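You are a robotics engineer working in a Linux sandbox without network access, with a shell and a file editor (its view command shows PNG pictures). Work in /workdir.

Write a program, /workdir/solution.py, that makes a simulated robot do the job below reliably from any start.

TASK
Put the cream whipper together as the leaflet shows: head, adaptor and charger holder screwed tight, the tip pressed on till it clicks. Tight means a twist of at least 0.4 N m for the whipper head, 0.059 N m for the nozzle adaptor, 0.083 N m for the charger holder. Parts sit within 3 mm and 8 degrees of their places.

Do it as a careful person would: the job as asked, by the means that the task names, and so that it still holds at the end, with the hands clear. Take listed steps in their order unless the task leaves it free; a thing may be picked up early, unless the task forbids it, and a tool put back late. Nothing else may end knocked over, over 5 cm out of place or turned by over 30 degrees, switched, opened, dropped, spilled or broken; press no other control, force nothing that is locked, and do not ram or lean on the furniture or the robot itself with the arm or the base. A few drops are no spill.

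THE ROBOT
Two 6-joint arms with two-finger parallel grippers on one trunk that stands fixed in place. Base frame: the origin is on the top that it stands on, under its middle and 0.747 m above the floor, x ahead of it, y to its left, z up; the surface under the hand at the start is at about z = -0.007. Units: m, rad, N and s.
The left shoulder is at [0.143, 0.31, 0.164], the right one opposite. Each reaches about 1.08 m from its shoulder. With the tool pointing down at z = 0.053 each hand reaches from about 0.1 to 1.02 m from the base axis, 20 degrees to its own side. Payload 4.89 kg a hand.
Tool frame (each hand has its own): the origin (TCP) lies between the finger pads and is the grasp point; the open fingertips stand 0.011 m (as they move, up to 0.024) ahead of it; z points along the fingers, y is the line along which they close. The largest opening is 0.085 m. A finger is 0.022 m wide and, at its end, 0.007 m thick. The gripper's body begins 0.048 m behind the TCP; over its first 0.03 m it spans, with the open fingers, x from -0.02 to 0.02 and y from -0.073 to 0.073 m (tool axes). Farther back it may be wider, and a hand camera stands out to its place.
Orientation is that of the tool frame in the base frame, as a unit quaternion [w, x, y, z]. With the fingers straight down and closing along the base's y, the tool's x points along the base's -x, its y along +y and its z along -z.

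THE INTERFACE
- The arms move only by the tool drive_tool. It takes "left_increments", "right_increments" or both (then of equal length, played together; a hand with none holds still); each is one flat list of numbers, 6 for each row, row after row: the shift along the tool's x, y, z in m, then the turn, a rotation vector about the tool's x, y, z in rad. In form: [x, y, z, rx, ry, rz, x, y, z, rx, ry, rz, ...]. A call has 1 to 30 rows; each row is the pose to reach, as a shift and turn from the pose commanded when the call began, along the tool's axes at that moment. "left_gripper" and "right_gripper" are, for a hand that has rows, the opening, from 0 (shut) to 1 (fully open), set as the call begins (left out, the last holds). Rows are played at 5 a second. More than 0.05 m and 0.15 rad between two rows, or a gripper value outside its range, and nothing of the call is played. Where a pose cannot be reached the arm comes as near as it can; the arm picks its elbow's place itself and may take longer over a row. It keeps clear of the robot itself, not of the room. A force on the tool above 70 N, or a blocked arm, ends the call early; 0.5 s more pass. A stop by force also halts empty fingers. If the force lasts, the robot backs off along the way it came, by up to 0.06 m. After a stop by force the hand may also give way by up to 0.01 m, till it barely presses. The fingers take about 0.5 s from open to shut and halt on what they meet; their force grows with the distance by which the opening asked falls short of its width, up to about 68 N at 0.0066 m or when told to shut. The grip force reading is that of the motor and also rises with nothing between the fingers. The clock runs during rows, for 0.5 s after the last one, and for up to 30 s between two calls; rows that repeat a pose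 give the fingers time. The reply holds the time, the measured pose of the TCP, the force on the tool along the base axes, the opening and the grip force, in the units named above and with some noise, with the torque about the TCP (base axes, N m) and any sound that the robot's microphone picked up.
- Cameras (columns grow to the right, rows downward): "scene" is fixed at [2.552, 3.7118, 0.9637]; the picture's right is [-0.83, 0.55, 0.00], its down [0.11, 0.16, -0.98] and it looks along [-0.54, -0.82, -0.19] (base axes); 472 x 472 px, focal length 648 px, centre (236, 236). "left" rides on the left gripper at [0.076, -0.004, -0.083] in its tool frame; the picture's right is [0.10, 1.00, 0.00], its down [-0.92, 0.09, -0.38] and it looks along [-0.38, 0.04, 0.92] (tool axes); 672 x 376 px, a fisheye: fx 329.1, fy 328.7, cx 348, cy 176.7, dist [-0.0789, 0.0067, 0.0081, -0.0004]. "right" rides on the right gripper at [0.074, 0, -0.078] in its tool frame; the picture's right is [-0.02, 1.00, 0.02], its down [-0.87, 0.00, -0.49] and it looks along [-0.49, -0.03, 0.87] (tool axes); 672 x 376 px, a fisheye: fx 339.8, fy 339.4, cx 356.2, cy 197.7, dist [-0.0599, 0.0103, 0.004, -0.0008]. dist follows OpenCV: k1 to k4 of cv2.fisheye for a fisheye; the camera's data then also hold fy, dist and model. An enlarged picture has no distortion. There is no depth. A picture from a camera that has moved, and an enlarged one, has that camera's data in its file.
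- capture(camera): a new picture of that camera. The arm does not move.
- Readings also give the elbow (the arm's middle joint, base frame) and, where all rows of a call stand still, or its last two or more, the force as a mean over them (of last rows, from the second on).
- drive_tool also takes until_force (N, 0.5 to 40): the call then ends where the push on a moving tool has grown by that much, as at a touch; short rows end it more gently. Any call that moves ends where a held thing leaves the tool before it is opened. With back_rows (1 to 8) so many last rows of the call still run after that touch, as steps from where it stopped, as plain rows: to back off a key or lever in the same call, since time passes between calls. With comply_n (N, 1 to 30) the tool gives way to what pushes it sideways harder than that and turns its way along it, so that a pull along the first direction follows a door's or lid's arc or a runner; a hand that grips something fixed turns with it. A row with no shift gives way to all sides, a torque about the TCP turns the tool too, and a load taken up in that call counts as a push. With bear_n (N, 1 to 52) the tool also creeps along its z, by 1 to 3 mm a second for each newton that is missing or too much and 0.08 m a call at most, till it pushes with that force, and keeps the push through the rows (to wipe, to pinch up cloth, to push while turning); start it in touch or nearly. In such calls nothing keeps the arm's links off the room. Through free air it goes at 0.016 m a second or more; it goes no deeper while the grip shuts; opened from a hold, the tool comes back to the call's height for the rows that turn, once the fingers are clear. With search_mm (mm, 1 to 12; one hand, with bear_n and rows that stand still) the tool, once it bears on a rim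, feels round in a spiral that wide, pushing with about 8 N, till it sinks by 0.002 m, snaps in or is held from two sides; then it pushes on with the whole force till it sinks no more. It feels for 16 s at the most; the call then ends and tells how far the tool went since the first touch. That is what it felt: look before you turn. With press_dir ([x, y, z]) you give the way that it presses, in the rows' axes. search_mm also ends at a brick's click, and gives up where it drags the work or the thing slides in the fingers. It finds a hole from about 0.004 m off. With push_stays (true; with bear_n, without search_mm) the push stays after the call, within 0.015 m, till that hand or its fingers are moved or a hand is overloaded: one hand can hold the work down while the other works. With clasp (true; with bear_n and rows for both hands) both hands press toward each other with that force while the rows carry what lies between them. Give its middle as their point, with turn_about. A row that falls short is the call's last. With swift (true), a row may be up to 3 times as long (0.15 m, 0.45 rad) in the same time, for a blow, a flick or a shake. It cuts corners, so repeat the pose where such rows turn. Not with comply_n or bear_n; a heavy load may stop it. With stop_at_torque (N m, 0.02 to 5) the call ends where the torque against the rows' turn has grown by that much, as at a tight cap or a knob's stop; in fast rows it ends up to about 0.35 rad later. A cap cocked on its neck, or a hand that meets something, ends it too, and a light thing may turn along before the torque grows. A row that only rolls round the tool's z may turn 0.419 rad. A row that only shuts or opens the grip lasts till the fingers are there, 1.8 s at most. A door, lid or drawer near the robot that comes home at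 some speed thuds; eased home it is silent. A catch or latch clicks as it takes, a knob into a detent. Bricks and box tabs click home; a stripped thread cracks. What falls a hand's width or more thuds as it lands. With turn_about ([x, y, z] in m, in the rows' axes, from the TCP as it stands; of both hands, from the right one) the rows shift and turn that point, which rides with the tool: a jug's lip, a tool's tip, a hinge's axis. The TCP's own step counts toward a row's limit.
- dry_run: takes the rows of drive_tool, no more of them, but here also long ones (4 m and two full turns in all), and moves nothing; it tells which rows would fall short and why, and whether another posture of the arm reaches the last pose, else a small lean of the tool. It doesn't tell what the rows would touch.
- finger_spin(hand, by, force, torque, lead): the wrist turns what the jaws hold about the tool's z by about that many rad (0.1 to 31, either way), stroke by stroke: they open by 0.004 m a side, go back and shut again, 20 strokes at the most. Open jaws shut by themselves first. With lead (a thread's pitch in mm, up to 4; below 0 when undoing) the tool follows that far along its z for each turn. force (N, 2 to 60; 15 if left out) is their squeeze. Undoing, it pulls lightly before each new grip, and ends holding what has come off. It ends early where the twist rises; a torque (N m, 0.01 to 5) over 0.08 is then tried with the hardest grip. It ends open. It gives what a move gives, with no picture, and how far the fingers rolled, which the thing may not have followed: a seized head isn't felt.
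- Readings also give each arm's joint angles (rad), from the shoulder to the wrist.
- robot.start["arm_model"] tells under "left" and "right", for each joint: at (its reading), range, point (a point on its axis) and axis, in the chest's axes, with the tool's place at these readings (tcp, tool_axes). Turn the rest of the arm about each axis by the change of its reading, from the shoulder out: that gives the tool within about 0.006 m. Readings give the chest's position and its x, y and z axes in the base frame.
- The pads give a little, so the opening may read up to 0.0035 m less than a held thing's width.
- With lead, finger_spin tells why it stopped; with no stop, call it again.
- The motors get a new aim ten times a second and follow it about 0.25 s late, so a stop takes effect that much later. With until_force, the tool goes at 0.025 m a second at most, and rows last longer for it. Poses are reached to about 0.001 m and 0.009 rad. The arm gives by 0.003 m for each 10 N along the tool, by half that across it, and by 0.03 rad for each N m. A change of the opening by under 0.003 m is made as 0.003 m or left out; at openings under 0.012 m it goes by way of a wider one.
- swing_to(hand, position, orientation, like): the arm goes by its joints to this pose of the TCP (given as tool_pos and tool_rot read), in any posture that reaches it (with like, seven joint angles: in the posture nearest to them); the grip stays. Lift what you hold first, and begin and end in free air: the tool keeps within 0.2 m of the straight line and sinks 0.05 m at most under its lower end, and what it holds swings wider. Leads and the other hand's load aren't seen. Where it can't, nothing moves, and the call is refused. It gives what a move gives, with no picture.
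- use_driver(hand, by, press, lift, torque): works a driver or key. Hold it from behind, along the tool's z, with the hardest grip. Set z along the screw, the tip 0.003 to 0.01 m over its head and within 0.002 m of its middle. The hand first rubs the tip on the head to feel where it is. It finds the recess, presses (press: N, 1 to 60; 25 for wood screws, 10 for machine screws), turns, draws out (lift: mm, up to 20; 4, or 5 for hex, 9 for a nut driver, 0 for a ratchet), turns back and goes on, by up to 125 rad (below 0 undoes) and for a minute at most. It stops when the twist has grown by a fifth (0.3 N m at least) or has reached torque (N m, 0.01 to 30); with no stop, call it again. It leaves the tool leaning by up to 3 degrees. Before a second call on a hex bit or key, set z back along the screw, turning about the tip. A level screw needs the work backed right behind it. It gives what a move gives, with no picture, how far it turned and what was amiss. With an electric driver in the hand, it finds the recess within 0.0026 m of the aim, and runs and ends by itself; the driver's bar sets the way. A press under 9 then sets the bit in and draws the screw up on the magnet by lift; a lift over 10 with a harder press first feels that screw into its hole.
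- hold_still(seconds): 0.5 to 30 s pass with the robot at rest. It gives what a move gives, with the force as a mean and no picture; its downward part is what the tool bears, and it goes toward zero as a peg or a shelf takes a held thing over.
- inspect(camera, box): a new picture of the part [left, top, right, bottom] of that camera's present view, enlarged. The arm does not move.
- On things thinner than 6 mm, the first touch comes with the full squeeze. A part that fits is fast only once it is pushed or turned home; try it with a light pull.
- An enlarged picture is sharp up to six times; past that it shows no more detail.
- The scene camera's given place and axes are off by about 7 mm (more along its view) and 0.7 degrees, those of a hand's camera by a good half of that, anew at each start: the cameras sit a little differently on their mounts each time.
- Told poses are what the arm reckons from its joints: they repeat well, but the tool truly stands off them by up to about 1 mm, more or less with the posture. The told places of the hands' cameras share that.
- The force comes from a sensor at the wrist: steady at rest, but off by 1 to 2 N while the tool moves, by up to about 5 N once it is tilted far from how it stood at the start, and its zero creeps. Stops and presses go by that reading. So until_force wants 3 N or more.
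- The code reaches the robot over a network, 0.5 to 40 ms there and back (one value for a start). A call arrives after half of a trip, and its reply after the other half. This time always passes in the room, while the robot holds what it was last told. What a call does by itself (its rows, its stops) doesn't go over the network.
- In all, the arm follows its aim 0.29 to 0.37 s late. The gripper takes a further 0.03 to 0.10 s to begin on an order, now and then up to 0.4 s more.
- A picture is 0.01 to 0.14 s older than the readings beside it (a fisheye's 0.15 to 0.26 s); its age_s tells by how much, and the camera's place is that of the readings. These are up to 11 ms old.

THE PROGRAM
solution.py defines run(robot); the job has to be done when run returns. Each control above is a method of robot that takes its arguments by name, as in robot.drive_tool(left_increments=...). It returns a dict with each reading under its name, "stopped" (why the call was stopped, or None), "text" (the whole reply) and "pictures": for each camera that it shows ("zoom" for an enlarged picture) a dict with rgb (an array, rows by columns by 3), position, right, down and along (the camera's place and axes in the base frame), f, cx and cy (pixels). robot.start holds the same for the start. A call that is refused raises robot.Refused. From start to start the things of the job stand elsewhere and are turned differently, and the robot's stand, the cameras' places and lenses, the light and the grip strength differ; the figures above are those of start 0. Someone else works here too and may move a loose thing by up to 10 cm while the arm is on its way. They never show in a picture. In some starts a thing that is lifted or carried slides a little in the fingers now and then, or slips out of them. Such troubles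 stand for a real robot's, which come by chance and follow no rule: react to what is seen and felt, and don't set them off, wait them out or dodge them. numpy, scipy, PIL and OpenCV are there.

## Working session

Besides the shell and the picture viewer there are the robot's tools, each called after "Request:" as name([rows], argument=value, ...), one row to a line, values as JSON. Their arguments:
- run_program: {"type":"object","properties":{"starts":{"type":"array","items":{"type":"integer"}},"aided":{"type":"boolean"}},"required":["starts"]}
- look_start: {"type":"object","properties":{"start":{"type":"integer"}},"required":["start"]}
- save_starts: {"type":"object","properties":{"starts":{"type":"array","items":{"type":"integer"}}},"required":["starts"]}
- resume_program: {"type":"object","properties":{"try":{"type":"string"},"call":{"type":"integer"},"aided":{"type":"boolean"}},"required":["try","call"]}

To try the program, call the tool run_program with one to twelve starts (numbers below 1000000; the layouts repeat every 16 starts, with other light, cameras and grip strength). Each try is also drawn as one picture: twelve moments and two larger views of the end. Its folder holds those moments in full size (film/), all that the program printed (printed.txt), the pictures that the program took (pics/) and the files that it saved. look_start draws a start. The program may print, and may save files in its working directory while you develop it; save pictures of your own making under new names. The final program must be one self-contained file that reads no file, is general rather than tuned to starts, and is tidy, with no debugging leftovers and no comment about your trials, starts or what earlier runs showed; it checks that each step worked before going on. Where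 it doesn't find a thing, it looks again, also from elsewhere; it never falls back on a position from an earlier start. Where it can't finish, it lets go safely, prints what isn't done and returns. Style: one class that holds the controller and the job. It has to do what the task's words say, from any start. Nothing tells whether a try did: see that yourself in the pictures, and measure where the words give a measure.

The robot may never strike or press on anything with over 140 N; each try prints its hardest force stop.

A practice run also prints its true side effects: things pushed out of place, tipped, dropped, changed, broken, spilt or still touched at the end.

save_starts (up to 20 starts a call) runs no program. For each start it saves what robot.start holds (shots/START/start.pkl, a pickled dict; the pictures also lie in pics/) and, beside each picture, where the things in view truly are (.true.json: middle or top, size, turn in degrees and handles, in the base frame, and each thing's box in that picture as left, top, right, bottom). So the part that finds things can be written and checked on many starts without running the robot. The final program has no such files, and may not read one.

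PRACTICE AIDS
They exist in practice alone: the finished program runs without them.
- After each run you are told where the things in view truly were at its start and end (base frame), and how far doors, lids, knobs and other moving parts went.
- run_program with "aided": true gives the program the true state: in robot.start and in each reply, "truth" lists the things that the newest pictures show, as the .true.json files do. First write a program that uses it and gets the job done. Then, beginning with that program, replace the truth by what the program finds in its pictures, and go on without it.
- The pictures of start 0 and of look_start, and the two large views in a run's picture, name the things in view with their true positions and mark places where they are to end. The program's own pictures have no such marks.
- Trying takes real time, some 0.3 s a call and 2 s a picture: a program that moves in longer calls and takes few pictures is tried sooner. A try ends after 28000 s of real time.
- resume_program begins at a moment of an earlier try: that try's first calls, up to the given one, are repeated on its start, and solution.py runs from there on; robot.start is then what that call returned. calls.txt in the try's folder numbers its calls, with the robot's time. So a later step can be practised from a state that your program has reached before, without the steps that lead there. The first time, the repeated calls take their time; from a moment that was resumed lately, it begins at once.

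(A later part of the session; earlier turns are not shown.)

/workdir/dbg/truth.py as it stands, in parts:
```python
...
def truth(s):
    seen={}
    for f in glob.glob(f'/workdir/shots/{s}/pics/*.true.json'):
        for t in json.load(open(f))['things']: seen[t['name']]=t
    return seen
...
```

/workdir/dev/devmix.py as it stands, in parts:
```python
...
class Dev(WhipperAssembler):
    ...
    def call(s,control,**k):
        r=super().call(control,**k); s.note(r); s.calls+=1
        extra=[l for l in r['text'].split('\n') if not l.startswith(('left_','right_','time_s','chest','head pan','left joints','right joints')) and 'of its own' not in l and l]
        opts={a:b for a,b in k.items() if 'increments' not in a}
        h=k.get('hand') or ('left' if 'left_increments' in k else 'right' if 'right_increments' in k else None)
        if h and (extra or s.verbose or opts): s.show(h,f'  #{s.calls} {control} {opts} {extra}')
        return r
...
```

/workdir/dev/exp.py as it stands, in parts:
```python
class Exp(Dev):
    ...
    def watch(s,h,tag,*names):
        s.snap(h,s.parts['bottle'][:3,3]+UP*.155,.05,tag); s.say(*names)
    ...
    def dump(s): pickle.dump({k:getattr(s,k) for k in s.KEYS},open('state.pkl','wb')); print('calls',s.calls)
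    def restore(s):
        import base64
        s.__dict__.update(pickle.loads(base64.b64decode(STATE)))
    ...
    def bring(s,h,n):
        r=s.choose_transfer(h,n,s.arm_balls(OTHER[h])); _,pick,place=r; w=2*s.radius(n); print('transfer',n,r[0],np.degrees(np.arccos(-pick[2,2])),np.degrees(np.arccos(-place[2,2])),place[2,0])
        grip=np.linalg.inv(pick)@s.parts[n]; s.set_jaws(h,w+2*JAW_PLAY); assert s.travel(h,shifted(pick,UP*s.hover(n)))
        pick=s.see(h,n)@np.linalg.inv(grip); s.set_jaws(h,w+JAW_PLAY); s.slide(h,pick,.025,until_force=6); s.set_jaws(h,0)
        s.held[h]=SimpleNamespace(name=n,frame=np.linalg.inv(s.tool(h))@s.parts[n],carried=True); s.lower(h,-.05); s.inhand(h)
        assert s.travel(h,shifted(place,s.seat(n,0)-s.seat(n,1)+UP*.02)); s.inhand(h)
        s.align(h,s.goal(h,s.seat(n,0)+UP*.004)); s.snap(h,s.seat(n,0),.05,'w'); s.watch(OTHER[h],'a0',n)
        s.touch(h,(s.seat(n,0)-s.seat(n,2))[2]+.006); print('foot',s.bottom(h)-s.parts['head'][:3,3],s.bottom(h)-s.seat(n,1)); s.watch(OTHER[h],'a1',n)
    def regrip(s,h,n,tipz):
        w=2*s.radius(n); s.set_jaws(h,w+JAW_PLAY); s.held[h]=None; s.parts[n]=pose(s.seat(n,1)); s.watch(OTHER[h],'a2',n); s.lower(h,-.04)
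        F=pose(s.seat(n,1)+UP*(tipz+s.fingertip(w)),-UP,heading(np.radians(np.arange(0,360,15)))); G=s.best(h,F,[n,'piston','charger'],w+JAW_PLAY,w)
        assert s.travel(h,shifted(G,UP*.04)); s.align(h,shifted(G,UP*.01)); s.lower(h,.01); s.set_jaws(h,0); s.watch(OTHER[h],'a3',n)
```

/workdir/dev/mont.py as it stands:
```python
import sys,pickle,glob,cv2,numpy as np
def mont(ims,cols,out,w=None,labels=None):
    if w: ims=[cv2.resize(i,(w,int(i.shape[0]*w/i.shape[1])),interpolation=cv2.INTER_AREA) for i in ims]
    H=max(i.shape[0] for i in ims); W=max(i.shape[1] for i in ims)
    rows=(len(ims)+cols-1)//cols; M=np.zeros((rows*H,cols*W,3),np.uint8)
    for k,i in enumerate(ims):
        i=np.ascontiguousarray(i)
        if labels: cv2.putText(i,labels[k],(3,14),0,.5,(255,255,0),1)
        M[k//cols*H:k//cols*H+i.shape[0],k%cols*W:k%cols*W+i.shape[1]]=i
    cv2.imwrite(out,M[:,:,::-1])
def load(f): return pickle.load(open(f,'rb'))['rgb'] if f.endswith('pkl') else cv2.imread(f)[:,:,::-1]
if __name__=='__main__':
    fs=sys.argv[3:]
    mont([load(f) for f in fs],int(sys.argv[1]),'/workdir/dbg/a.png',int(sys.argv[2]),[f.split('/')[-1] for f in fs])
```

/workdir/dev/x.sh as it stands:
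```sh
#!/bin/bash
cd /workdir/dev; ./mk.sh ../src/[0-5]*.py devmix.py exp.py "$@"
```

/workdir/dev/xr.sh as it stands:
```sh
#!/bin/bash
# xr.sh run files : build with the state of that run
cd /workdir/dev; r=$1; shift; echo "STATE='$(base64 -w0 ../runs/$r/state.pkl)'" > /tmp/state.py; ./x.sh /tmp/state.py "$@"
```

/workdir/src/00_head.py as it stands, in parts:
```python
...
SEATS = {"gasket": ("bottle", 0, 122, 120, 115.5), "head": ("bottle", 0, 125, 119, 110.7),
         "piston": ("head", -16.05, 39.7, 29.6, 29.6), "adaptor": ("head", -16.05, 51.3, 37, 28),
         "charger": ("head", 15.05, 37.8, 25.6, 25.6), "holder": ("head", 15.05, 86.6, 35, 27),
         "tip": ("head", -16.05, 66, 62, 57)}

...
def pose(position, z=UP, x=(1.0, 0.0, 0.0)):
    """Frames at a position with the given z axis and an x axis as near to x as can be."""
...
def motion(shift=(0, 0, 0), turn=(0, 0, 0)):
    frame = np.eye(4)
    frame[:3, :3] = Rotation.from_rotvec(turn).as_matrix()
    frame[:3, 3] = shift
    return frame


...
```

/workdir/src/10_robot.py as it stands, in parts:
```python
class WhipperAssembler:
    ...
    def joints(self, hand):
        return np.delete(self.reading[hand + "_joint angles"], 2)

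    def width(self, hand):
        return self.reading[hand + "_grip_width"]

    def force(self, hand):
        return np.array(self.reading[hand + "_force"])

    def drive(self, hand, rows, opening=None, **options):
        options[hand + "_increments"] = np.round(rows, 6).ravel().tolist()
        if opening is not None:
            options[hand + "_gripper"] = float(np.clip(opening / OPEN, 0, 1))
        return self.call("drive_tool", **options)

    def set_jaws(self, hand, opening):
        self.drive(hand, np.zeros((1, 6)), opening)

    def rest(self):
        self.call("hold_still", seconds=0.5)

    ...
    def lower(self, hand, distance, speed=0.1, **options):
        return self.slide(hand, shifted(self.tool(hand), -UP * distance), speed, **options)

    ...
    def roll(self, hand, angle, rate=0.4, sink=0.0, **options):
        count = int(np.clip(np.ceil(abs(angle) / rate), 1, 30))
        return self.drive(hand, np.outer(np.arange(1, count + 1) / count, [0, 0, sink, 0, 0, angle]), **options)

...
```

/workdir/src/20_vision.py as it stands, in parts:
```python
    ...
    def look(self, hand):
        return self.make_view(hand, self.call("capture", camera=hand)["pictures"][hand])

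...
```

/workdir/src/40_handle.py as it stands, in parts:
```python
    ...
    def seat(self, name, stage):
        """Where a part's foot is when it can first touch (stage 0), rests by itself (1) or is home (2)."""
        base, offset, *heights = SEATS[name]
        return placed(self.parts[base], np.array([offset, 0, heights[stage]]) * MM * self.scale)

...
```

View /workdir/dbg/a.png

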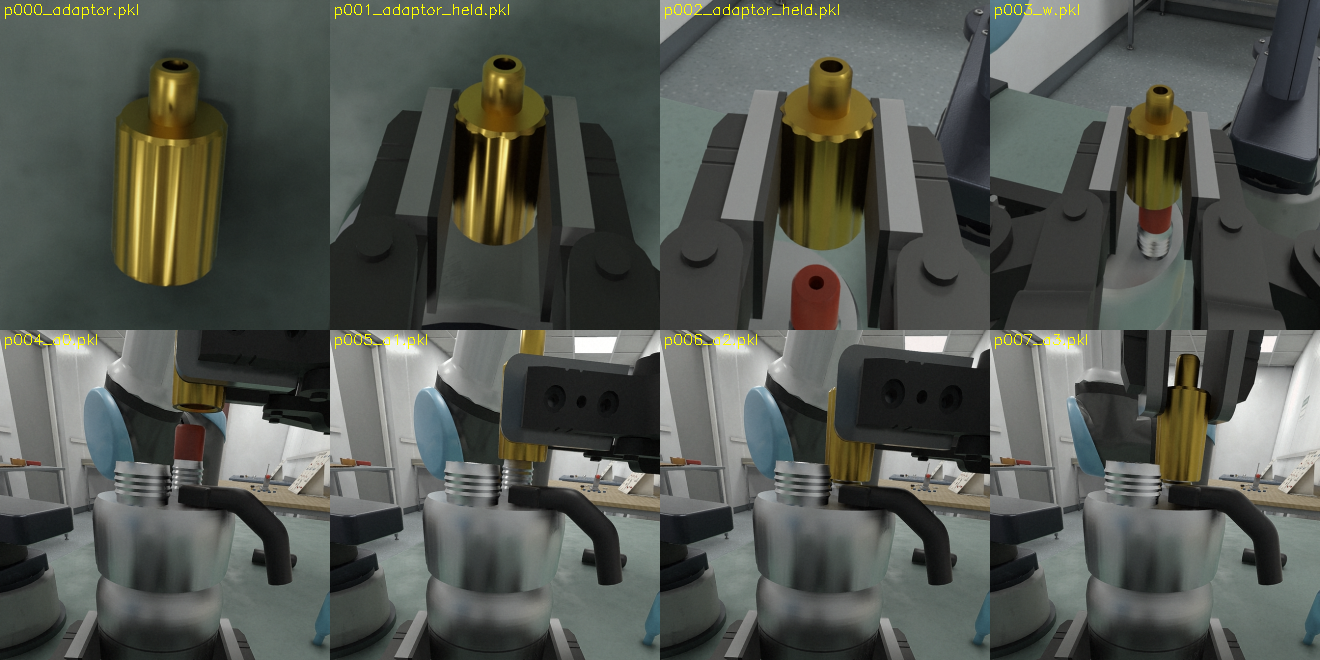

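```bash
cd /workdir/dev; cat > e18.py <<'E'
def run(robot):
    d=Exp(robot); d.restore(); W,H='left','right'
    for k in range(3):
        r=d.call('finger_spin',hand=W,by=12,force=15,torque=.1,lead=1.3); print(r['text'][-300:] if k==0 else '', list(r)); d.watch(H,'s','adaptor','head')
    d.dump()
E
./xr.sh 024_start18 e18.py
```

```text
(no output)
```

Request:
resume_program(try="runs/024_start18", call=254, aided=true)

```text
start 18: the program ran to its end; ended at 419 s after 11 calls; force stops 0; side effects: whipper bottle is still touched; picture: runs/025_start18/film.png
truly, at the start (base frame, m): whipper bottle middle [0.174, -0.05, 0.055], turned 169.0 degrees; head gasket middle [0.218, 0.086, -0.001], turned 171.0 degrees; valve piston middle [0.472, 0.073, 0.005], turned -18.0 degrees; gas charger middle [0.291, 0.095, 0.024], turned -32.0 degrees; whipper head middle [0.392, 0.113, 0.014], turned -67.0 degrees; charger holder middle [0.251, 0.317, 0.006], turned 2.0 degrees; piping tip middle [0.243, -0.054, 0.002], turned 50.0 degrees; leaflet middle [0.616, 0.045, 0.135], turned -85.0 degrees; grey drying board middle [0.341, -0.067, 0.001], turned -56.0 degrees
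truly, at the end (base frame, m): whipper bottle middle [0.174, -0.05, 0.055], turned 167.0 degrees; gas charger middle [0.291, 0.095, 0.024], turned -32.0 degrees; whipper head middle [0.185, -0.053, 0.124], turned -105.0 degrees; nozzle adaptor middle [0.178, -0.035, 0.149], turned -33.0 degrees; charger holder middle [0.251, 0.317, 0.006], turned 2.0 degrees; piping tip middle [0.243, -0.054, 0.002], turned 50.0 degrees; grey drying board middle [0.341, -0.067, 0.001], turned -56.0 degrees; leaflet middle [0.616, 0.045, 0.135], turned -85.0 degrees
, 0.358, 0.0]
right_elbow: [0.2241, -0.4169, 0.5562]
chest position: [0.0001, 0.0001, 0.164]
chest axes: [[1.0, 0.0, 0.0], [0.0, 1.0, 0.0], [0.0, 0.0, 1.0]]
fingers rolled: 12.008
strokes: 5 ['stopped', 'text', 'time_s', 'left_tool_pos', 'left_tool_rot', 'left_force', 'left_mean force', 'left_ft_torque', 'left_grip_width', 'left_finger_force', 'left_joint angles', 'left_elbow', 'right_tool_pos', 'right_tool_rot', 'right_force', 'right_mean force', 'right_ft_torque', 'right_grip_width', 'right_finger_force', 'right_joint angles', 'right_elbow', 'chest position', 'chest axes', 'fingers rolled', 'strokes', 'truth', 'pictures']
   TRUE adaptor [0.177, -0.034, 0.152] yaw 73.0 tilt 0 [0.133, 0.171]
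   TRUE head [0.185, -0.053, 0.124] yaw -102.0 tilt 0 [0.104, 0.143]
  #6 finger_spin {'hand': 'left', 'by': 12, 'force': 15, 'torque': 0.1, 'lead': 1.3} ['fingers rolled: 8.151', 'strokes: 5', 'stopped: the twist at the wrist rose to the torque asked for'] L [0.1777, -0.0346, 0.1753] F [0.2, -0.1, -0.2] M [0.02, 0.05, 0.01] w 0.0287 0.1 q6 -0.534
 ['stopped', 'text', 'time_s', 'left_tool_pos', 'left_tool_rot', 'left_force', 'left_mean force', 'left_ft_torque', 'left_grip_width', 'left_finger_force', 'left_joint angles', 'left_elbow', 'right_tool_pos', 'right_tool_rot', 'right_force', 'right_mean force', 'right_ft_torque', 'right_grip_width', 'right_finger_force', 'right_joint angles', 'right_elbow', 'chest position', 'chest axes', 'fingers rolled', 'strokes', 'truth', 'pictures']
   TRUE adaptor [0.178, -0.035, 0.149] yaw -33.0 tilt 0 [0.13, 0.168]
   TRUE head [0.185, -0.053, 0.124] yaw -105.0 tilt 0 [0.104, 0.144]
  #9 finger_spin {'hand': 'left', 'by': 12, 'force': 15, 'torque': 0.1, 'lead': 1.3} ['fingers rolled: 0.017', 'strokes: 2', 'stopped: the twist at the wrist rose to the torque asked for'] L [0.178, -0.0343, 0.1754] F [0.5, 0.0, 0.1] M [0.02, 0.09, 0.01] w 0.0287 0.1 q6 -0.67
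 ['stopped', 'text', 'time_s', 'left_tool_pos', 'left_tool_rot', 'left_force', 'left_mean force', 'left_ft_torque', 'left_grip_width', 'left_finger_force', 'left_joint angles', 'left_elbow', 'right_tool_pos', 'right_tool_rot', 'right_force', 'right_mean force', 'right_ft_torque', 'right_grip_width', 'right_finger_force', 'right_joint angles', 'right_elbow', 'chest position', 'chest axes', 'fingers rolled', 'strokes', 'truth', 'pictures']
   TRUE adaptor [0.178, -0.035, 0.149] yaw -33.0 tilt 0 [0.13, 0.168]
   TRUE head [0.185, -0.053, 0.124] yaw -105.0 tilt 0 [0.104, 0.143]
calls 11
```

```bash
cd /workdir
sed -n 139,143p runs/020_start18/calls.txt; cd dev; cat > e19.py <<'E'
def run(robot):
    d=Exp(robot); d.restore(); W,H='left','right'
    def rep():
        m=[]
        for k in range(3): d.rest(); m.append((d.reading['left_ft_torque'][2],d.reading['right_ft_torque'][2]))
        print('q6 %.3f'%d.joints(W)[5],m,d.width(W),d.force(W),end=' ')
    def tr(): d.look(H); print(d.truth['head']['yaw'],d.truth['bottle']['yaw'],d.truth['head']['foot_top_z'],d.reading.get('heard'))
    rep(); tr()
    for k in range(14):
        d.drive(W,[[0,0,0,0,0,.02],[0,0,0,0,0,.04]]); rep(); tr()
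        if abs(d.reading['left_ft_torque'][2])>1.3: break
    for k in range(12):
        d.drive(W,[[0,0,0,0,0,-.02],[0,0,0,0,0,-.04]]); rep(); tr()
E
./xr.sh 020_start18 e19.py
```

```text
139 190.5 s drive_tool
140 192.1 s drive_tool
141 193.7 s drive_tool
142 193.7 s capture
143 194.9 s drive_tool
```

Request:
resume_program(try="runs/020_start18", call=141, aided=true)

```text
start 18: the program ran to its end; ended at 303 s after 136 calls; force stops 0; side effects: whipper bottle is still touched; whipper head is still touched; picture: runs/026_start18/film.png
truly, at the start (base frame, m): whipper bottle middle [0.174, -0.05, 0.055], turned 169.0 degrees; head gasket middle [0.218, 0.086, -0.001], turned 171.0 degrees; valve piston middle [0.472, 0.073, 0.005], turned -18.0 degrees; gas charger middle [0.291, 0.095, 0.024], turned -32.0 degrees; whipper head middle [0.392, 0.113, 0.014], turned -67.0 degrees; charger holder middle [0.251, 0.317, 0.006], turned 2.0 degrees; piping tip middle [0.243, -0.054, 0.002], turned 50.0 degrees; leaflet middle [0.616, 0.045, 0.135], turned -85.0 degrees; grey drying board middle [0.341, -0.067, 0.001], turned -56.0 degrees
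truly, at the end (base frame, m): whipper bottle middle [0.175, -0.051, 0.055], turned 154.0 degrees; valve piston middle [0.472, 0.073, 0.005], turned -18.0 degrees; gas charger middle [0.291, 0.095, 0.024], turned -32.0 degrees; whipper head middle [0.186, -0.052, 0.124], turned -95.0 degrees; nozzle adaptor middle [0.106, 0.025, 0.003], turned -166.0 degrees; charger holder middle [0.251, 0.317, 0.006], turned 2.0 degrees; piping tip middle [0.243, -0.054, 0.002], turned 50.0 degrees; grey drying board middle [0.341, -0.067, 0.001], turned -56.0 degrees; leaflet middle [0.616, 0.045, 0.135], turned -85.0 degrees
 0.4] -100.0 167.0 [0.104, 0.144] None
q6 0.672 [(0.53, -0.81), (0.23, -0.53), (0.4, -0.64)] 0.0539 [-0.3 -0.7  0. ] -102.0 166.0 [0.104, 0.144] None
q6 0.639 [(0.58, -0.8), (0.46, -0.71), (0.44, -0.74)] 0.0539 [-0.3 -0.2  0.8] -103.0 166.0 [0.104, 0.144] None
q6 0.595 [(0.6, -0.82), (0.59, -0.84), (0.43, -0.71)] 0.0539 [ 1.  -1.6  0.4] -105.0 164.0 [0.104, 0.144] None
q6 0.553 [(0.41, -0.64), (0.47, -0.72), (0.32, -0.61)] 0.0539 [ 1.8 -1.2  0.4] -108.0 161.0 [0.104, 0.144] None
q6 0.511 [(0.3, -0.57), (0.25, -0.5), (0.21, -0.44)] 0.0539 [ 0.4 -1.3  0.6] -110.0 159.0 [0.104, 0.144] None
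q6 0.466 [(0.1, -0.45), (0.05, -0.38), (0.17, -0.47)] 0.0539 [ 0.4 -3.8 -0.2] -113.0 157.0 [0.104, 0.144] None
q6 0.436 [(0.48, -0.75), (0.45, -0.73), (0.43, -0.72)] 0.0539 [ 0.9 -2.8  0.1] -114.0 155.0 [0.104, 0.144] None
q6 0.401 [(0.71, -1.0), (0.67, -0.96), (0.56, -0.83)] 0.0539 [ 0.7 -2.2  1.4] -116.0 154.0 [0.104, 0.144] None
q6 0.367 [(0.82, -1.18), (0.77, -1.07), (0.86, -1.15)] 0.0539 [ 1.2 -1.6  0.3] -117.0 153.0 [0.104, 0.144] None
q6 0.328 [(0.92, -1.31), (0.92, -1.25), (0.92, -1.28)] 0.0539 [0.2 0.4 2.5] -118.0 153.0 [0.104, 0.144] None
q6 0.347 [(0.19, -0.46), (0.33, -0.62), (0.26, -0.55)] 0.0539 [ 0.1 -2.5  0.4] -118.0 154.0 [0.104, 0.144] None
q6 0.377 [(-0.11, -0.19), (-0.08, -0.23), (-0.06, -0.25)] 0.0539 [-0.9 -1.6  0.6] -117.0 154.0 [0.104, 0.144] None
q6 0.412 [(-0.51, 0.13), (-0.43, 0.09), (-0.4, 0.06)] 0.0539 [-1.9 -1.2  0.1] -116.0 155.0 [0.104, 0.144] None
q6 0.449 [(-0.58, 0.16), (-0.61, 0.25), (-0.42, 0.11)] 0.0539 [-2.  -1.6  1. ] -115.0 155.0 [0.104, 0.144] None
q6 0.490 [(-0.44, 0.07), (-0.48, 0.09), (-0.33, 0.0)] 0.0539 [-2.6 -1.4  0.5] -113.0 155.0 [0.104, 0.144] None
q6 0.548 [(-0.02, -0.35), (-0.01, -0.31), (0.0, -0.35)] 0.0539 [-1.1 -0.7 -0.3] -110.0 154.0 [0.104, 0.144] None
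q6 0.581 [(-0.01, -0.34), (0.01, -0.4), (-0.02, -0.26)] 0.0539 [-2.  -1.4  1.9] -107.0 154.0 [0.104, 0.144] None
q6 0.621 [(0.04, -0.36), (-0.02, -0.27), (0.01, -0.31)] 0.0539 [-2.6 -1.7  1.4] -105.0 154.0 [0.104, 0.144] None
q6 0.665 [(0.02, -0.32), (-0.02, -0.29), (-0.02, -0.34)] 0.0539 [-1.6 -2.8  0.4] -102.0 154.0 [0.104, 0.144] None
q6 0.703 [(0.04, -0.36), (0.01, -0.39), (-0.03, -0.35)] 0.0539 [-0.3 -4.1  0.3] -100.0 154.0 [0.104, 0.144] None
q6 0.744 [(0.04, -0.38), (-0.03, -0.39), (-0.03, -0.35)] 0.0539 [-2.9 -1.3  7.2] -97.0 154.0 [0.104, 0.144] None
q6 0.777 [(0.0, -0.33), (0.02, -0.43), (-0.03, -0.31)] 0.0539 [-0.7 -4.2 -0.1] -95.0 154.0 [0.104, 0.144] None
```

```bash
cd /workdir; head -7 runs/026_start18/printed.txt
```

```text
q6 0.862 [(0.04, -0.29), (-0.01, -0.26), (0.05, -0.27)] 0.0542 [-0.9  2.2  2.7] -96.0 168.0 [0.104, 0.144] None
q6 0.827 [(0.06, -0.33), (0.09, -0.37), (0.03, -0.33)] 0.0542 [-0.5  0.3  0.5] -98.0 168.0 [0.104, 0.144] None
q6 0.789 [(0.01, -0.28), (0.05, -0.3), (0.16, -0.44)] 0.0542 [ 0.5 -0.4  0.2] -100.0 167.0 [0.104, 0.144] None
q6 0.744 [(0.07, -0.38), (-0.01, -0.2), (-0.07, -0.17)] 0.0539 [-0.4 -0.6  0.1] -100.0 167.0 [0.104, 0.144] None
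q6 0.705 [(0.36, -0.6), (0.4, -0.65), (0.18, -0.39)] 0.0539 [-0.8  0.6  0.4] -100.0 167.0 [0.104, 0.144] None
q6 0.672 [(0.53, -0.81), (0.23, -0.53), (0.4, -0.64)] 0.0539 [-0.3 -0.7  0. ] -102.0 166.0 [0.104, 0.144] None
q6 0.639 [(0.58, -0.8), (0.46, -0.71), (0.44, -0.74)] 0.0539 [-0.3 -0.2  0.8] -103.0 166.0 [0.104, 0.144] None
```

```bash
cd /workdir
tail -1 runs/025_start18/calls.txt; cd dev; cat > e19.py <<'E'
def run(robot):
    d=Exp(robot); d.restore(); W,H='left','right'
    def rep(look):
        m=[d.reading['left_ft_torque'][2]]; d.rest(); m.append(d.reading['left_ft_torque'][2])
        if look: d.look(H)
        print('%.0f'%np.degrees(d.joints(W)[5]),m,d.width(W),*([d.truth[n]['yaw'] for n in('adaptor','head','bottle')] if look else []),end='\n' if look else ' | ')
    d.set_jaws(W,0); rep(1)
    for k in range(12): d.drive(W,[[0,0,0,0,0,-.015],[0,0,0,0,0,-.03]]); rep(k%2)
    for k in range(30): d.drive(W,[[0,0,0,0,0,.015],[0,0,0,0,0,.03]]); rep(k%2)
E
./xr.sh 025_start18 e19.py
```

```text
265 418.5 s inspect
```

Request:
resume_program(try="runs/025_start18", call=265, aided=true)

```text
start 18: the program ran to its end; ended at 506 s after 110 calls; force stops 0; side effects: whipper bottle is still touched; whipper adaptor is still touched; picture: runs/027_start18/film.png
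truly, at the start (base frame, m): whipper bottle middle [0.174, -0.05, 0.055], turned 169.0 degrees; head gasket middle [0.218, 0.086, -0.001], turned 171.0 degrees; valve piston middle [0.472, 0.073, 0.005], turned -18.0 degrees; gas charger middle [0.291, 0.095, 0.024], turned -32.0 degrees; whipper head middle [0.392, 0.113, 0.014], turned -67.0 degrees; charger holder middle [0.251, 0.317, 0.006], turned 2.0 degrees; piping tip middle [0.243, -0.054, 0.002], turned 50.0 degrees; leaflet middle [0.616, 0.045, 0.135], turned -85.0 degrees; grey drying board middle [0.341, -0.067, 0.001], turned -56.0 degrees
truly, at the end (base frame, m): whipper bottle middle [0.174, -0.05, 0.055], turned 167.0 degrees; gas charger middle [0.291, 0.095, 0.024], turned -32.0 degrees; whipper head middle [0.185, -0.053, 0.124], turned -107.0 degrees; nozzle adaptor middle [0.178, -0.035, 0.149], turned -38.0 degrees; charger holder middle [0.251, 0.317, 0.006], turned 2.0 degrees; piping tip middle [0.243, -0.054, 0.002], turned 50.0 degrees; grey drying board middle [0.341, -0.067, 0.001], turned -56.0 degrees; leaflet middle [0.616, 0.045, 0.135], turned -85.0 degrees
  #3 drive_tool {'left_gripper': 0.0} [] L [0.1779, -0.0343, 0.1755] F [0.7, 0.2, 0.3] M [-0.01, 0.08, 0.01] w 0.0192 56.9 q6 -0.67
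-38 [0.01, 0.01] 0.0192 -33.0 -105.0 167.0
-37 [-0.04, -0.03] 0.0192 | -35 [-0.03, -0.02] 0.0192 -30.0 -105.0 167.0
-33 [-0.02, -0.02] 0.0192 | -32 [-0.03, -0.03] 0.0192 -26.0 -105.0 167.0
-30 [0.0, 0.0] 0.0192 | -28 [-0.02, -0.01] 0.0192 -23.0 -105.0 167.0
-27 [-0.01, -0.01] 0.0192 | -25 [0.0, -0.01] 0.0192 -20.0 -105.0 167.0
-23 [0.0, 0.0] 0.0192 | -21 [0.0, 0.01] 0.0192 -16.0 -105.0 167.0
-19 [-0.01, 0.0] 0.0192 | -18 [0.0, 0.01] 0.0192 -12.0 -105.0 167.0
-19 [0.03, 0.03] 0.0192 | -21 [0.04, 0.03] 0.0192 -16.0 -105.0 167.0
-23 [0.03, 0.02] 0.0192 | -24 [0.04, 0.03] 0.0192 -19.0 -105.0 167.0
-26 [0.04, 0.04] 0.0192 | -28 [0.04, 0.04] 0.0192 -22.0 -105.0 167.0
-30 [0.05, 0.03] 0.0192 | -31 [0.05, 0.05] 0.0192 -26.0 -105.0 167.0
-33 [0.05, 0.05] 0.0192 | -35 [0.05, 0.06] 0.0192 -29.0 -105.0 167.0
-36 [0.06, 0.04] 0.0192 | -38 [0.06, 0.04] 0.0192 -33.0 -105.0 167.0
-40 [0.06, 0.06] 0.0192 | -42 [0.2, 0.18] 0.0192 -36.0 -105.0 167.0
-43 [0.21, 0.2] 0.0192 | -45 [0.16, 0.16] 0.0192 -36.0 -105.0 167.0
-47 [0.16, 0.15] 0.0192 | -48 [0.15, 0.15] 0.0189 -36.0 -105.0 167.0
-50 [0.16, 0.16] 0.0189 | -52 [0.21, 0.2] 0.0189 -36.0 -106.0 167.0
-54 [0.26, 0.27] 0.0189 | -55 [0.31, 0.28] 0.0189 -37.0 -106.0 167.0
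-57 [0.37, 0.29] 0.0189 | -58 [0.39, 0.37] 0.0189 -37.0 -106.0 167.0
-60 [0.39, 0.35] 0.0189 | -62 [0.4, 0.34] 0.0189 -37.0 -107.0 167.0
-63 [0.36, 0.3] 0.0192 | -65 [0.33, 0.29] 0.0192 -38.0 -107.0 167.0
-67 [0.29, 0.27] 0.0192 | -69 [0.27, 0.25] 0.0192 -38.0 -107.0 167.0
```

```bash
cd /workdir; tail -1 runs/027_start18/calls.txt; cd dev; cat > e19.py <<'E'
def run(robot):
    d=Exp(robot); d.restore(); W,H='left','right'
    def rep(look):
        m=[d.reading['left_ft_torque'][2]]; d.rest(); m.append(d.reading['left_ft_torque'][2])
        if look: d.look(H)
        print('%.1f'%np.degrees(d.joints(W)[5]),m,d.width(W),*([d.truth[n]['yaw'] for n in('adaptor','head','bottle')] if look else []),end='\n' if look else ' | ')
    d.set_jaws(W,.03); rep(1); d.call('hold_still',seconds=30); rep(1)
    d.set_jaws(W,0); rep(1)
    for k in range(8): d.drive(W,[[0,0,0,0,0,-.008],[0,0,0,0,0,-.015]]); rep(1)
    d.set_jaws(W,.03); rep(1)
    for t in (.1,.15,.25):
        d.call('finger_spin',hand=W,by=3,force=15,torque=t,lead=2.); rep(1)
    d.set_jaws(W,0); rep(1)
    for k in range(6): d.drive(W,[[0,0,0,0,0,-.008],[0,0,0,0,0,-.015]]); rep(1)
E
./xr.sh 025_start18 e19.py
```

```text
375 506.5 s capture
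```

Request:
resume_program(try="runs/027_start18", call=375, aided=true)

```text
start 18: the program ran to its end; ended at 612 s after 67 calls; force stops 0; side effects: whipper bottle is still touched; whipper adaptor is still touched; picture: runs/028_start18/film.png
truly, at the start (base frame, m): whipper bottle middle [0.174, -0.05, 0.055], turned 169.0 degrees; head gasket middle [0.218, 0.086, -0.001], turned 171.0 degrees; valve piston middle [0.472, 0.073, 0.005], turned -18.0 degrees; gas charger middle [0.291, 0.095, 0.024], turned -32.0 degrees; whipper head middle [0.392, 0.113, 0.014], turned -67.0 degrees; charger holder middle [0.251, 0.317, 0.006], turned 2.0 degrees; piping tip middle [0.243, -0.054, 0.002], turned 50.0 degrees; leaflet middle [0.616, 0.045, 0.135], turned -85.0 degrees; grey drying board middle [0.341, -0.067, 0.001], turned -56.0 degrees
truly, at the end (base frame, m): whipper bottle middle [0.174, -0.05, 0.055], turned 167.0 degrees; gas charger middle [0.291, 0.095, 0.024], turned -32.0 degrees; whipper head middle [0.185, -0.054, 0.124], turned -106.0 degrees; nozzle adaptor middle [0.178, -0.035, 0.149], turned -29.0 degrees; charger holder middle [0.251, 0.317, 0.006], turned 2.0 degrees; piping tip middle [0.243, -0.054, 0.002], turned 50.0 degrees; grey drying board middle [0.341, -0.067, 0.001], turned -56.0 degrees; leaflet middle [0.616, 0.045, 0.135], turned -85.0 degrees
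  #2 drive_tool {'left_gripper': 0.3529411764705882} [] L [0.1784, -0.0347, 0.1753] F [0.7, 0.0, -0.2] M [0.01, 0.12, 0.02] w 0.0301 0.2 q6 -1.21
-69.3 [0.02, 0.0] 0.0301 -37.0 -107.0 167.0
-69.3 [0.01, 0.0] 0.0301 -37.0 -107.0 167.0
  #8 drive_tool {'left_gripper': 0.0} [] L [0.1785, -0.0347, 0.1755] F [0.7, 0.0, 0.1] M [-0.03, 0.1, 0.01] w 0.0192 56.6 q6 -1.21
-69.3 [0.01, 0.01] 0.0192 -37.0 -106.0 167.0
-68.5 [-0.03, -0.03] 0.0192 -36.0 -106.0 167.0
-67.6 [-0.03, -0.02] 0.0192 -36.0 -106.0 167.0
-66.8 [-0.04, -0.04] 0.0192 -35.0 -106.0 167.0
-66.0 [-0.02, -0.02] 0.0192 -34.0 -106.0 167.0
-64.9 [-0.01, -0.01] 0.0192 -33.0 -106.0 167.0
-64.5 [-0.01, -0.01] 0.0192 -32.0 -106.0 167.0
-63.4 [-0.02, -0.02] 0.0192 -31.0 -106.0 167.0
-62.3 [-0.02, -0.02] 0.0192 -30.0 -106.0 167.0
  #35 drive_tool {'left_gripper': 0.3529411764705882} [] L [0.1785, -0.0347, 0.1755] F [0.5, -0.5, 0.1] M [0.1, 0.1, 0.02] w 0.0301 0.2 q6 -1.087
-62.3 [0.02, 0.02] 0.0301 -30.0 -106.0 167.0
  #38 finger_spin {'hand': 'left', 'by': 3, 'force': 15, 'torque': 0.1, 'lead': 2.0} ['fingers rolled: 0.122', 'strokes: 2', 'stopped: the twist at the wrist rose to the torque asked for'] L [0.1785, -0.0347, 0.1757] F [0.2, -0.3, 0.0] M [0.06, 0.05, 0.02] w 0.0287 0.1 q6 -1.351
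-77.4 [0.02, 0.02] 0.0287 -34.0 -106.0 167.0
  #41 finger_spin {'hand': 'left', 'by': 3, 'force': 15, 'torque': 0.15, 'lead': 2.0} ['fingers rolled: 0.017', 'strokes: 2', 'stopped: the twist at the wrist rose to the torque asked for'] L [0.1786, -0.0349, 0.1757] F [0.5, 0.5, 0.1] M [-0.05, 0.1, 0.02] w 0.0287 0.0 q6 -1.503
-86.1 [0.02, 0.04] 0.0287 -35.0 -106.0 167.0
  #44 finger_spin {'hand': 'left', 'by': 3, 'force': 15, 'torque': 0.25, 'lead': 2.0} ['fingers rolled: 0.122', 'strokes: 2', 'stopped: the twist at the wrist rose to the torque asked for'] L [0.1787, -0.0349, 0.1758] F [0.6, 0.2, -0.2] M [0.01, 0.1, 0.01] w 0.0287 0.0 q6 -1.684
-96.5 [0.01, 0.01] 0.0287 -35.0 -107.0 167.0
  #47 drive_tool {'left_gripper': 0.0} [] L [0.1787, -0.0349, 0.1758] F [0.6, 0.4, 0.0] M [-0.04, 0.12, 0.01] w 0.0192 56.5 q6 -1.684
-96.5 [0.01, 0.01] 0.0192 -35.0 -106.0 167.0
-95.7 [-0.04, -0.04] 0.0192 -34.0 -106.0 167.0
-94.9 [-0.03, -0.03] 0.0192 -33.0 -106.0 167.0
-94.1 [-0.04, -0.03] 0.0192 -32.0 -106.0 167.0
-93.0 [-0.03, -0.03] 0.0192 -31.0 -106.0 167.0
-92.4 [-0.03, -0.03] 0.0192 -30.0 -106.0 167.0
-91.3 [-0.02, -0.02] 0.0192 -29.0 -106.0 167.0
```

```bash
cd /workdir
sed -i 's/"adaptor": ("head", -16.05, 51.3, 37, 28)/"adaptor": ("head", -16.05, 51.3, 37, 26)/; s/"tip": ("head", -16.05, 66, 62, 57)/"tip": ("head", -16.05, 64, 60, 55)/' src/00_head.py
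cd dev; cat > e20.py <<'E'
def run(robot):
    d=Exp(robot); d.restore(); W,H='left','right'
    d.lower(W,-.04); d.parts['adaptor']=pose(d.seat('adaptor',2)); d.parts['head']=d.parts['head']@motion(turn=(0,0,-.05))
    d.bring(W,'charger'); d.set_jaws(W,.03); d.held[W]=None; d.lower(W,-.04); d.parts['charger']=pose(d.seat('charger',2))
    d.bring(W,'holder'); d.regrip(W,'holder',.044)
    for k in range(3):
        r=d.call('finger_spin',hand=W,by=15,force=15,torque=.16,lead=2.); d.watch(H,'s','holder','head')
        if 'stopped' in r['text']: break
    d.lower(W,-.05); d.parts['holder']=pose(d.seat('holder',2))
    d.dump()
E
./xr.sh 025_start18 e20.py
```

```text
(no output)
```

Request:
resume_program(try="runs/025_start18", call=265, aided=true)

```text
start 18: the program ran to its end; ended at 526 s after 71 calls; force stops 0; side effects: whipper bottle is still touched; picture: runs/029_start18/film.png
truly, at the start (base frame, m): whipper bottle middle [0.174, -0.05, 0.055], turned 169.0 degrees; head gasket middle [0.218, 0.086, -0.001], turned 171.0 degrees; valve piston middle [0.472, 0.073, 0.005], turned -18.0 degrees; gas charger middle [0.291, 0.095, 0.024], turned -32.0 degrees; whipper head middle [0.392, 0.113, 0.014], turned -67.0 degrees; charger holder middle [0.251, 0.317, 0.006], turned 2.0 degrees; piping tip middle [0.243, -0.054, 0.002], turned 50.0 degrees; leaflet middle [0.616, 0.045, 0.135], turned -85.0 degrees; grey drying board middle [0.341, -0.067, 0.001], turned -56.0 degrees
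truly, at the end (base frame, m): whipper bottle middle [0.174, -0.05, 0.055], turned 167.0 degrees; gas charger middle [0.169, -0.065, 0.161], turned -102.0 degrees; whipper head middle [0.185, -0.054, 0.124], turned -105.0 degrees; nozzle adaptor middle [0.178, -0.035, 0.149], turned -33.0 degrees; charger holder middle [0.169, -0.065, 0.172], turned 165.0 degrees; piping tip middle [0.243, -0.054, 0.002], turned 50.0 degrees; grey drying board middle [0.341, -0.067, 0.001], turned -56.0 degrees; leaflet middle [0.616, 0.045, 0.135], turned -85.0 degrees
RUE charger [0.17, -0.065, 0.161] yaw -102.0 tilt 1 [0.13, 0.191]
  #25 drive_tool {'left_gripper': 0.3529411764705882} [] L [0.17, -0.0647, 0.1891] F [0.5, 0.0, 0.5] M [0.01, 0.1, 0.02] w 0.0301 0.0 q6 -0.675
transfer holder 1.871470050617672 30.000000000000004 59.99999999999999 -0.8660254037844386
  #27 drive_tool {'left_gripper': 0.5729411764705882} [] L [0.1697, -0.0643, 0.2288] F [0.8, -0.1, -0.6] M [0.03, 0.14, 0.01] w 0.0493 0.0 q6 -0.675
see holder q 0.32 [214.6819 315.9812   6.    ] [-0.34    0.2375  0.    ]
  #32 drive_tool {'left_gripper': 0.4317647058823529} [] L [0.2755, 0.3182, 0.0722] F [0.5, 0.1, -0.2] M [-0.01, 0.09, -0.01] w 0.0371 0.0 q6 -0.068
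  #33 drive_tool {'until_force': 6} [] L [0.2762, 0.3182, 0.0219] F [0.9, 0.0, 0.2] M [0.0, 0.11, -0.01] w 0.0371 0.0 q6 -0.058
  #34 drive_tool {'left_gripper': 0.0} [] L [0.2763, 0.3182, 0.022] F [1.3, -0.1, 0.2] M [0.01, 0.14, -0.03] w 0.0248 56.7 q6 -0.058
held holder q 0.44 [ 0.0553 -0.3944  0.4031  0.2334  1.0551  0.    ]
held holder q 0.31 [-0.1356 -0.0126 -0.7001  0.2066 -0.1757 -0.    ]
align 7 [-0.1249 -0.4187  0.6975]
   TRUE holder [0.169, -0.065, 0.231] yaw 120.0 tilt 1 [0.195, 0.267]
  #55 drive_tool {'until_force': 4} ["stopped in row 26 (left hand): the force on the tool changed by as much as was asked; the commanded pose now lies on the row's line, as far along as the tool got"] L [0.1611, -0.0508, 0.1986] F [0.2, 0.3, 1.7] M [0.07, 0.27, 0.1] w 0.0248 56.9 q6 0.026
foot [-0.0036 -0.0146  0.0325] [ 0.0004 -0.0001 -0.0025]
   TRUE holder [0.169, -0.065, 0.174] yaw 121.0 tilt 1 [0.138, 0.209]
  #58 drive_tool {'left_gripper': 0.4317647058823529} [] L [0.1603, -0.051, 0.1987] F [0.0, 0.5, 0.5] M [0.02, 0.28, 0.03] w 0.0364 0.1 q6 0.03
   TRUE holder [0.169, -0.065, 0.173] yaw 121.0 tilt 0 [0.138, 0.209]
clear 0.011971769973461707
align 0 [ 0.0697  0.1284 -0.2993]
  #65 drive_tool {'left_gripper': 0.0} [] L [0.1694, -0.0644, 0.2085] F [0.3, -0.4, 0.8] M [0.05, 0.08, 0.03] w 0.0248 57.0 q6 0.031
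   TRUE holder [0.17, -0.065, 0.173] yaw 121.0 tilt 0 [0.138, 0.209]
  #68 finger_spin {'hand': 'left', 'by': 15, 'force': 15, 'torque': 0.16, 'lead': 2.0} ['fingers rolled: 4.835', 'strokes: 4', 'stopped: the twist at the wrist rose to the torque asked for'] L [0.1691, -0.0648, 0.2072] F [0.8, 0.1, -0.2] M [0.01, 0.13, 0.02] w 0.0371 0.1 q6 -1.491
   TRUE holder [0.169, -0.065, 0.172] yaw 165.0 tilt 0 [0.136, 0.208]
   TRUE head [0.185, -0.054, 0.124] yaw -105.0 tilt 0 [0.104, 0.144]
calls 71
```

```bash
cd /workdir; python3 dev/mont.py 4 330 runs/029_start18/p00[7-9]*.pkl runs/029_start18/p01*.pkl; tail -1 runs/029_start18/calls.txt; ls runs/029_start18/film
```

```text
336 526.1 s drive_tool
00_418s.png
01_418s.png
02_443s.png
03_443s.png
04_468s.png
05_468s.png
06_494s.png
07_494s.png
08_524s.png
09_524s.png
10_526s.png
11_526s.png
```

View /workdir/dbg/a.png

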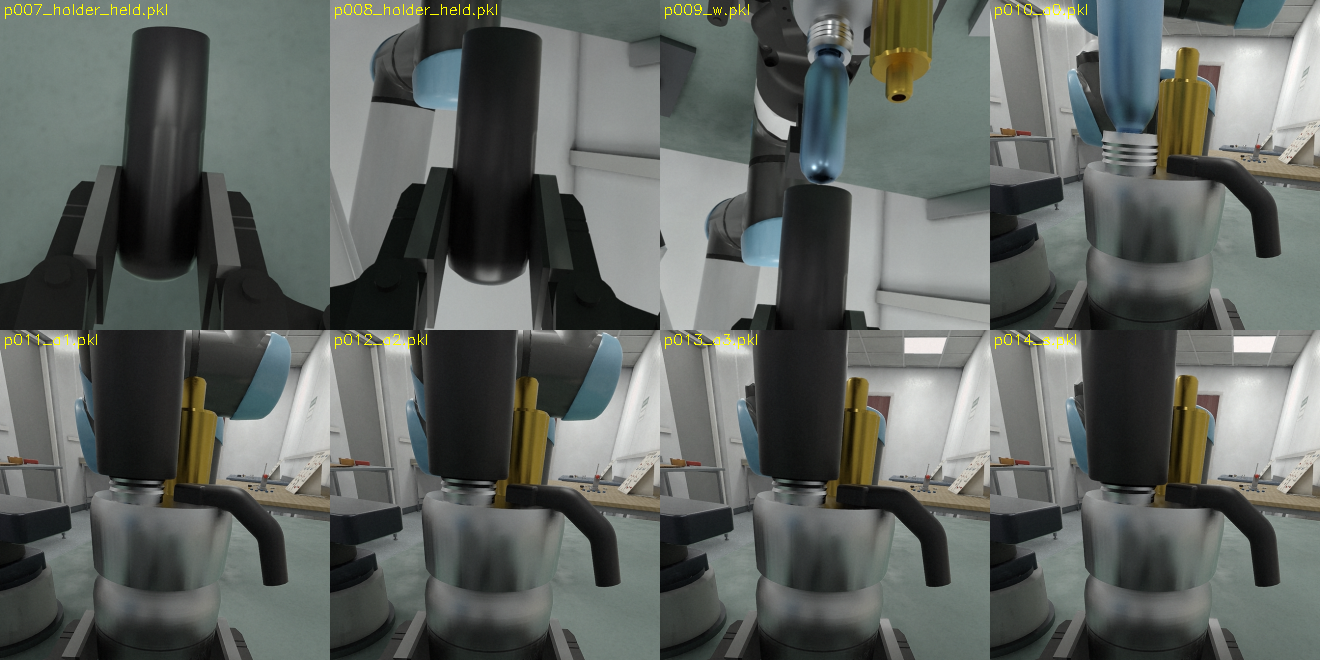

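View /workdir/runs/029_start18/film.png

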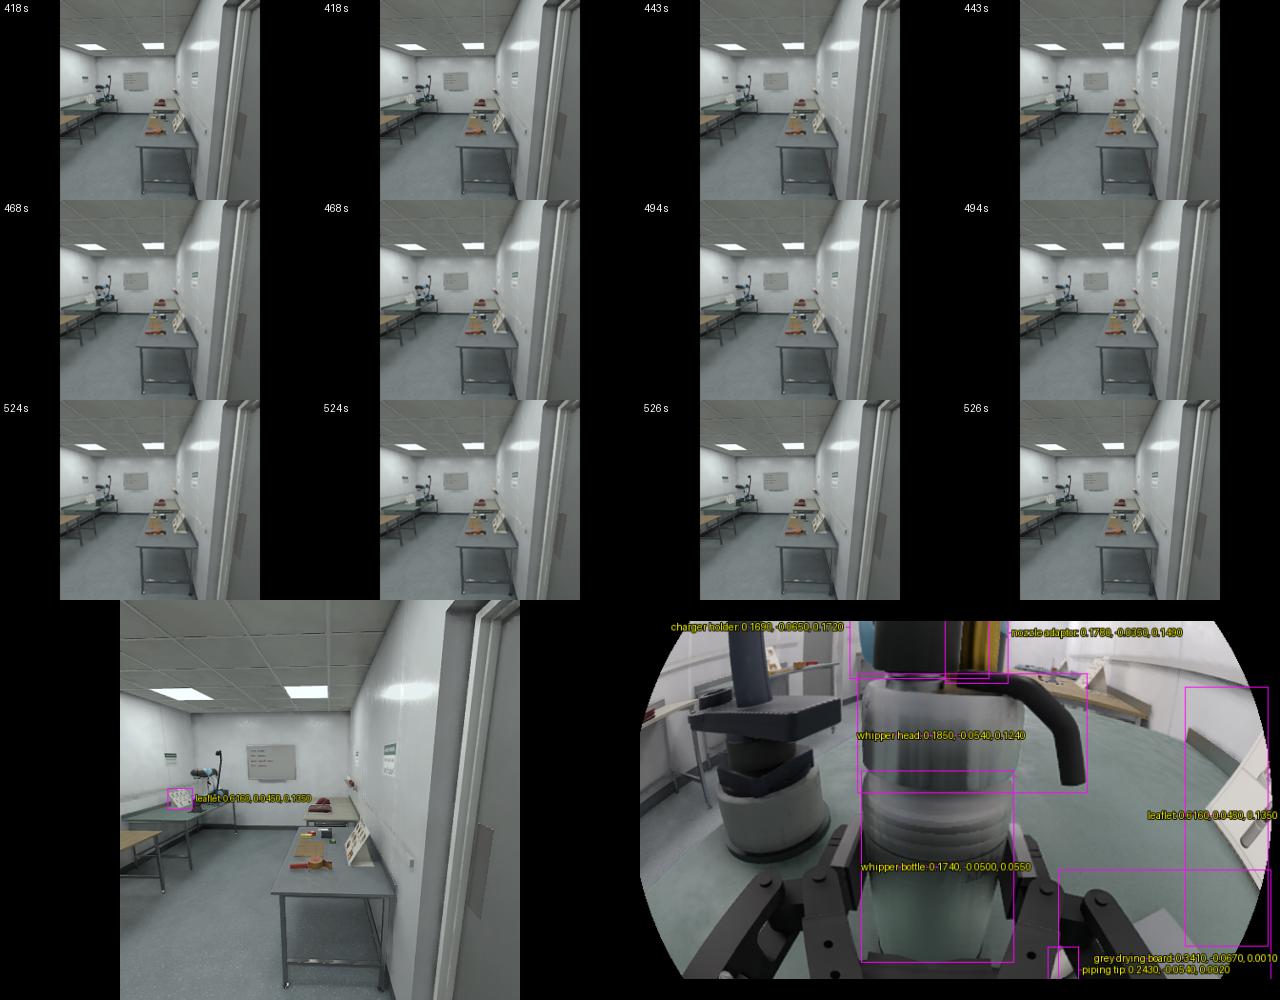

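```bash
cd /workdir/dev; cat > e19.py <<'E'
def run(robot):
    d=Exp(robot); d.restore(); W,H='left','right'
    def rep(look):
        m=d.reading['left_ft_torque']
        if look: d.look(H)
        print('%.0f'%np.degrees(d.joints(W)[5]),m[2],d.force(W)[2],*([d.truth[n]['yaw'] for n in('holder','head','charger')]+[d.truth['holder']['foot_top_z'],d.truth['holder']['tilt']] if look else []),end='\n' if look else ' | ')
    d.set_jaws(W,0); rep(1)
    for k in range(12): d.drive(W,[[0,0,0,0,0,.025],[0,0,0,0,0,.05]]); rep(k%3==2)
    for k in range(12): d.roll(W,-.4,.1,-.00013); rep(k%3==2)
    d.set_jaws(W,.035); d.set_jaws(W,0)
    for k in range(13): d.roll(W,.4,.1,.00013); rep(k%3==2)
    rep(1)
E
./xr.sh 029_start18 e19.py
```

```text
(no output)
```

Request:
resume_program(try="runs/029_start18", call=335, aided=true)

```text
start 18: the program ran to its end; ended at 576 s after 56 calls; force stops 0; side effects: whipper bottle is still touched; whipper holder is still touched; picture: runs/030_start18/film.png
truly, at the start (base frame, m): whipper bottle middle [0.174, -0.05, 0.055], turned 169.0 degrees; head gasket middle [0.218, 0.086, -0.001], turned 171.0 degrees; valve piston middle [0.472, 0.073, 0.005], turned -18.0 degrees; gas charger middle [0.291, 0.095, 0.024], turned -32.0 degrees; whipper head middle [0.392, 0.113, 0.014], turned -67.0 degrees; charger holder middle [0.251, 0.317, 0.006], turned 2.0 degrees; piping tip middle [0.243, -0.054, 0.002], turned 50.0 degrees; leaflet middle [0.616, 0.045, 0.135], turned -85.0 degrees; grey drying board middle [0.341, -0.067, 0.001], turned -56.0 degrees
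truly, at the end (base frame, m): whipper bottle middle [0.174, -0.051, 0.055], turned 164.0 degrees; whipper head middle [0.185, -0.055, 0.124], turned -110.0 degrees; nozzle adaptor middle [0.18, -0.036, 0.149], turned -38.0 degrees; charger holder middle [0.169, -0.065, 0.172], turned 146.0 degrees; piping tip middle [0.243, -0.054, 0.002], turned 50.0 degrees; grey drying board middle [0.341, -0.067, 0.001], turned -56.0 degrees; leaflet middle [0.616, 0.045, 0.135], turned -85.0 degrees
  #3 drive_tool {'left_gripper': 0.0} [] L [0.1691, -0.065, 0.2075] F [1.7, -1.3, -0.2] M [-0.02, 0.11, 0.04] w 0.0245 56.9 q6 -1.491
-85 0.04 -0.2 165.0 -105.0 -102.0 [0.136, 0.208] 0
-88 0.11 -0.3 | -91 0.21 0.1 | -93 0.34 -0.4 158.0 -106.0 -102.0 [0.136, 0.208] 0
-96 0.41 -0.3 | -99 0.48 -0.2 | -102 0.55 0.0 155.0 -107.0 -102.0 [0.136, 0.208] 0
-105 0.58 -0.2 | -107 0.56 0.0 | -110 0.52 -0.1 154.0 -108.0 -102.0 [0.136, 0.208] 0
-113 0.48 0.1 | -116 0.4 -0.6 | -119 0.31 0.0 156.0 -107.0 -102.0 [0.136, 0.208] 0
-97 0.0 0.0 | -74 0.0 0.4 | -51 0.0 -0.1 -136.0 -107.0 -102.0 [0.136, 0.208] 0
-28 0.01 -0.1 | -5 0.01 -0.1 | 18 -0.01 0.1 -67.0 -107.0 -102.0 [0.137, 0.208] 0
41 0.01 0.0 | 63 0.01 -0.1 | 86 0.02 -0.1 2.0 -107.0 -102.0 [0.137, 0.209] 0
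109 -0.02 0.1 | 132 0.01 -0.3 | 155 0.01 -0.1 71.0 -107.0 -102.0 [0.137, 0.209] 0
  #37 drive_tool {'left_gripper': 0.411764705882353} [] L [0.1689, -0.0651, 0.2085] F [1.0, 0.2, -0.3] M [-0.01, 0.17, 0.01] w 0.0353 0.0 q6 2.709
  #38 drive_tool {'left_gripper': 0.0} [] L [0.1689, -0.0652, 0.2086] F [1.0, 0.2, 0.2] M [0.02, 0.13, 0.01] w 0.0245 56.6 q6 2.709
132 0.01 -0.3 | 109 0.01 -0.2 | 86 0.02 -0.2 2.0 -107.0 -102.0 [0.137, 0.209] 0
63 0.01 -0.3 | 41 0.02 0.0 | 18 0.02 0.0 -67.0 -107.0 -102.0 [0.137, 0.208] 0
-5 0.02 0.3 | -28 0.02 0.0 | -51 0.02 0.4 -136.0 -107.0 -102.0 [0.136, 0.208] 0
-74 0.02 0.3 | -97 0.03 0.1 | -120 0.18 0.3 159.0 -107.0 -102.0 [0.136, 0.208] 0
-142 0.29 0.6 | -142 0.29 0.6 146.0 -110.0 -102.0 [0.136, 0.208] 0
```

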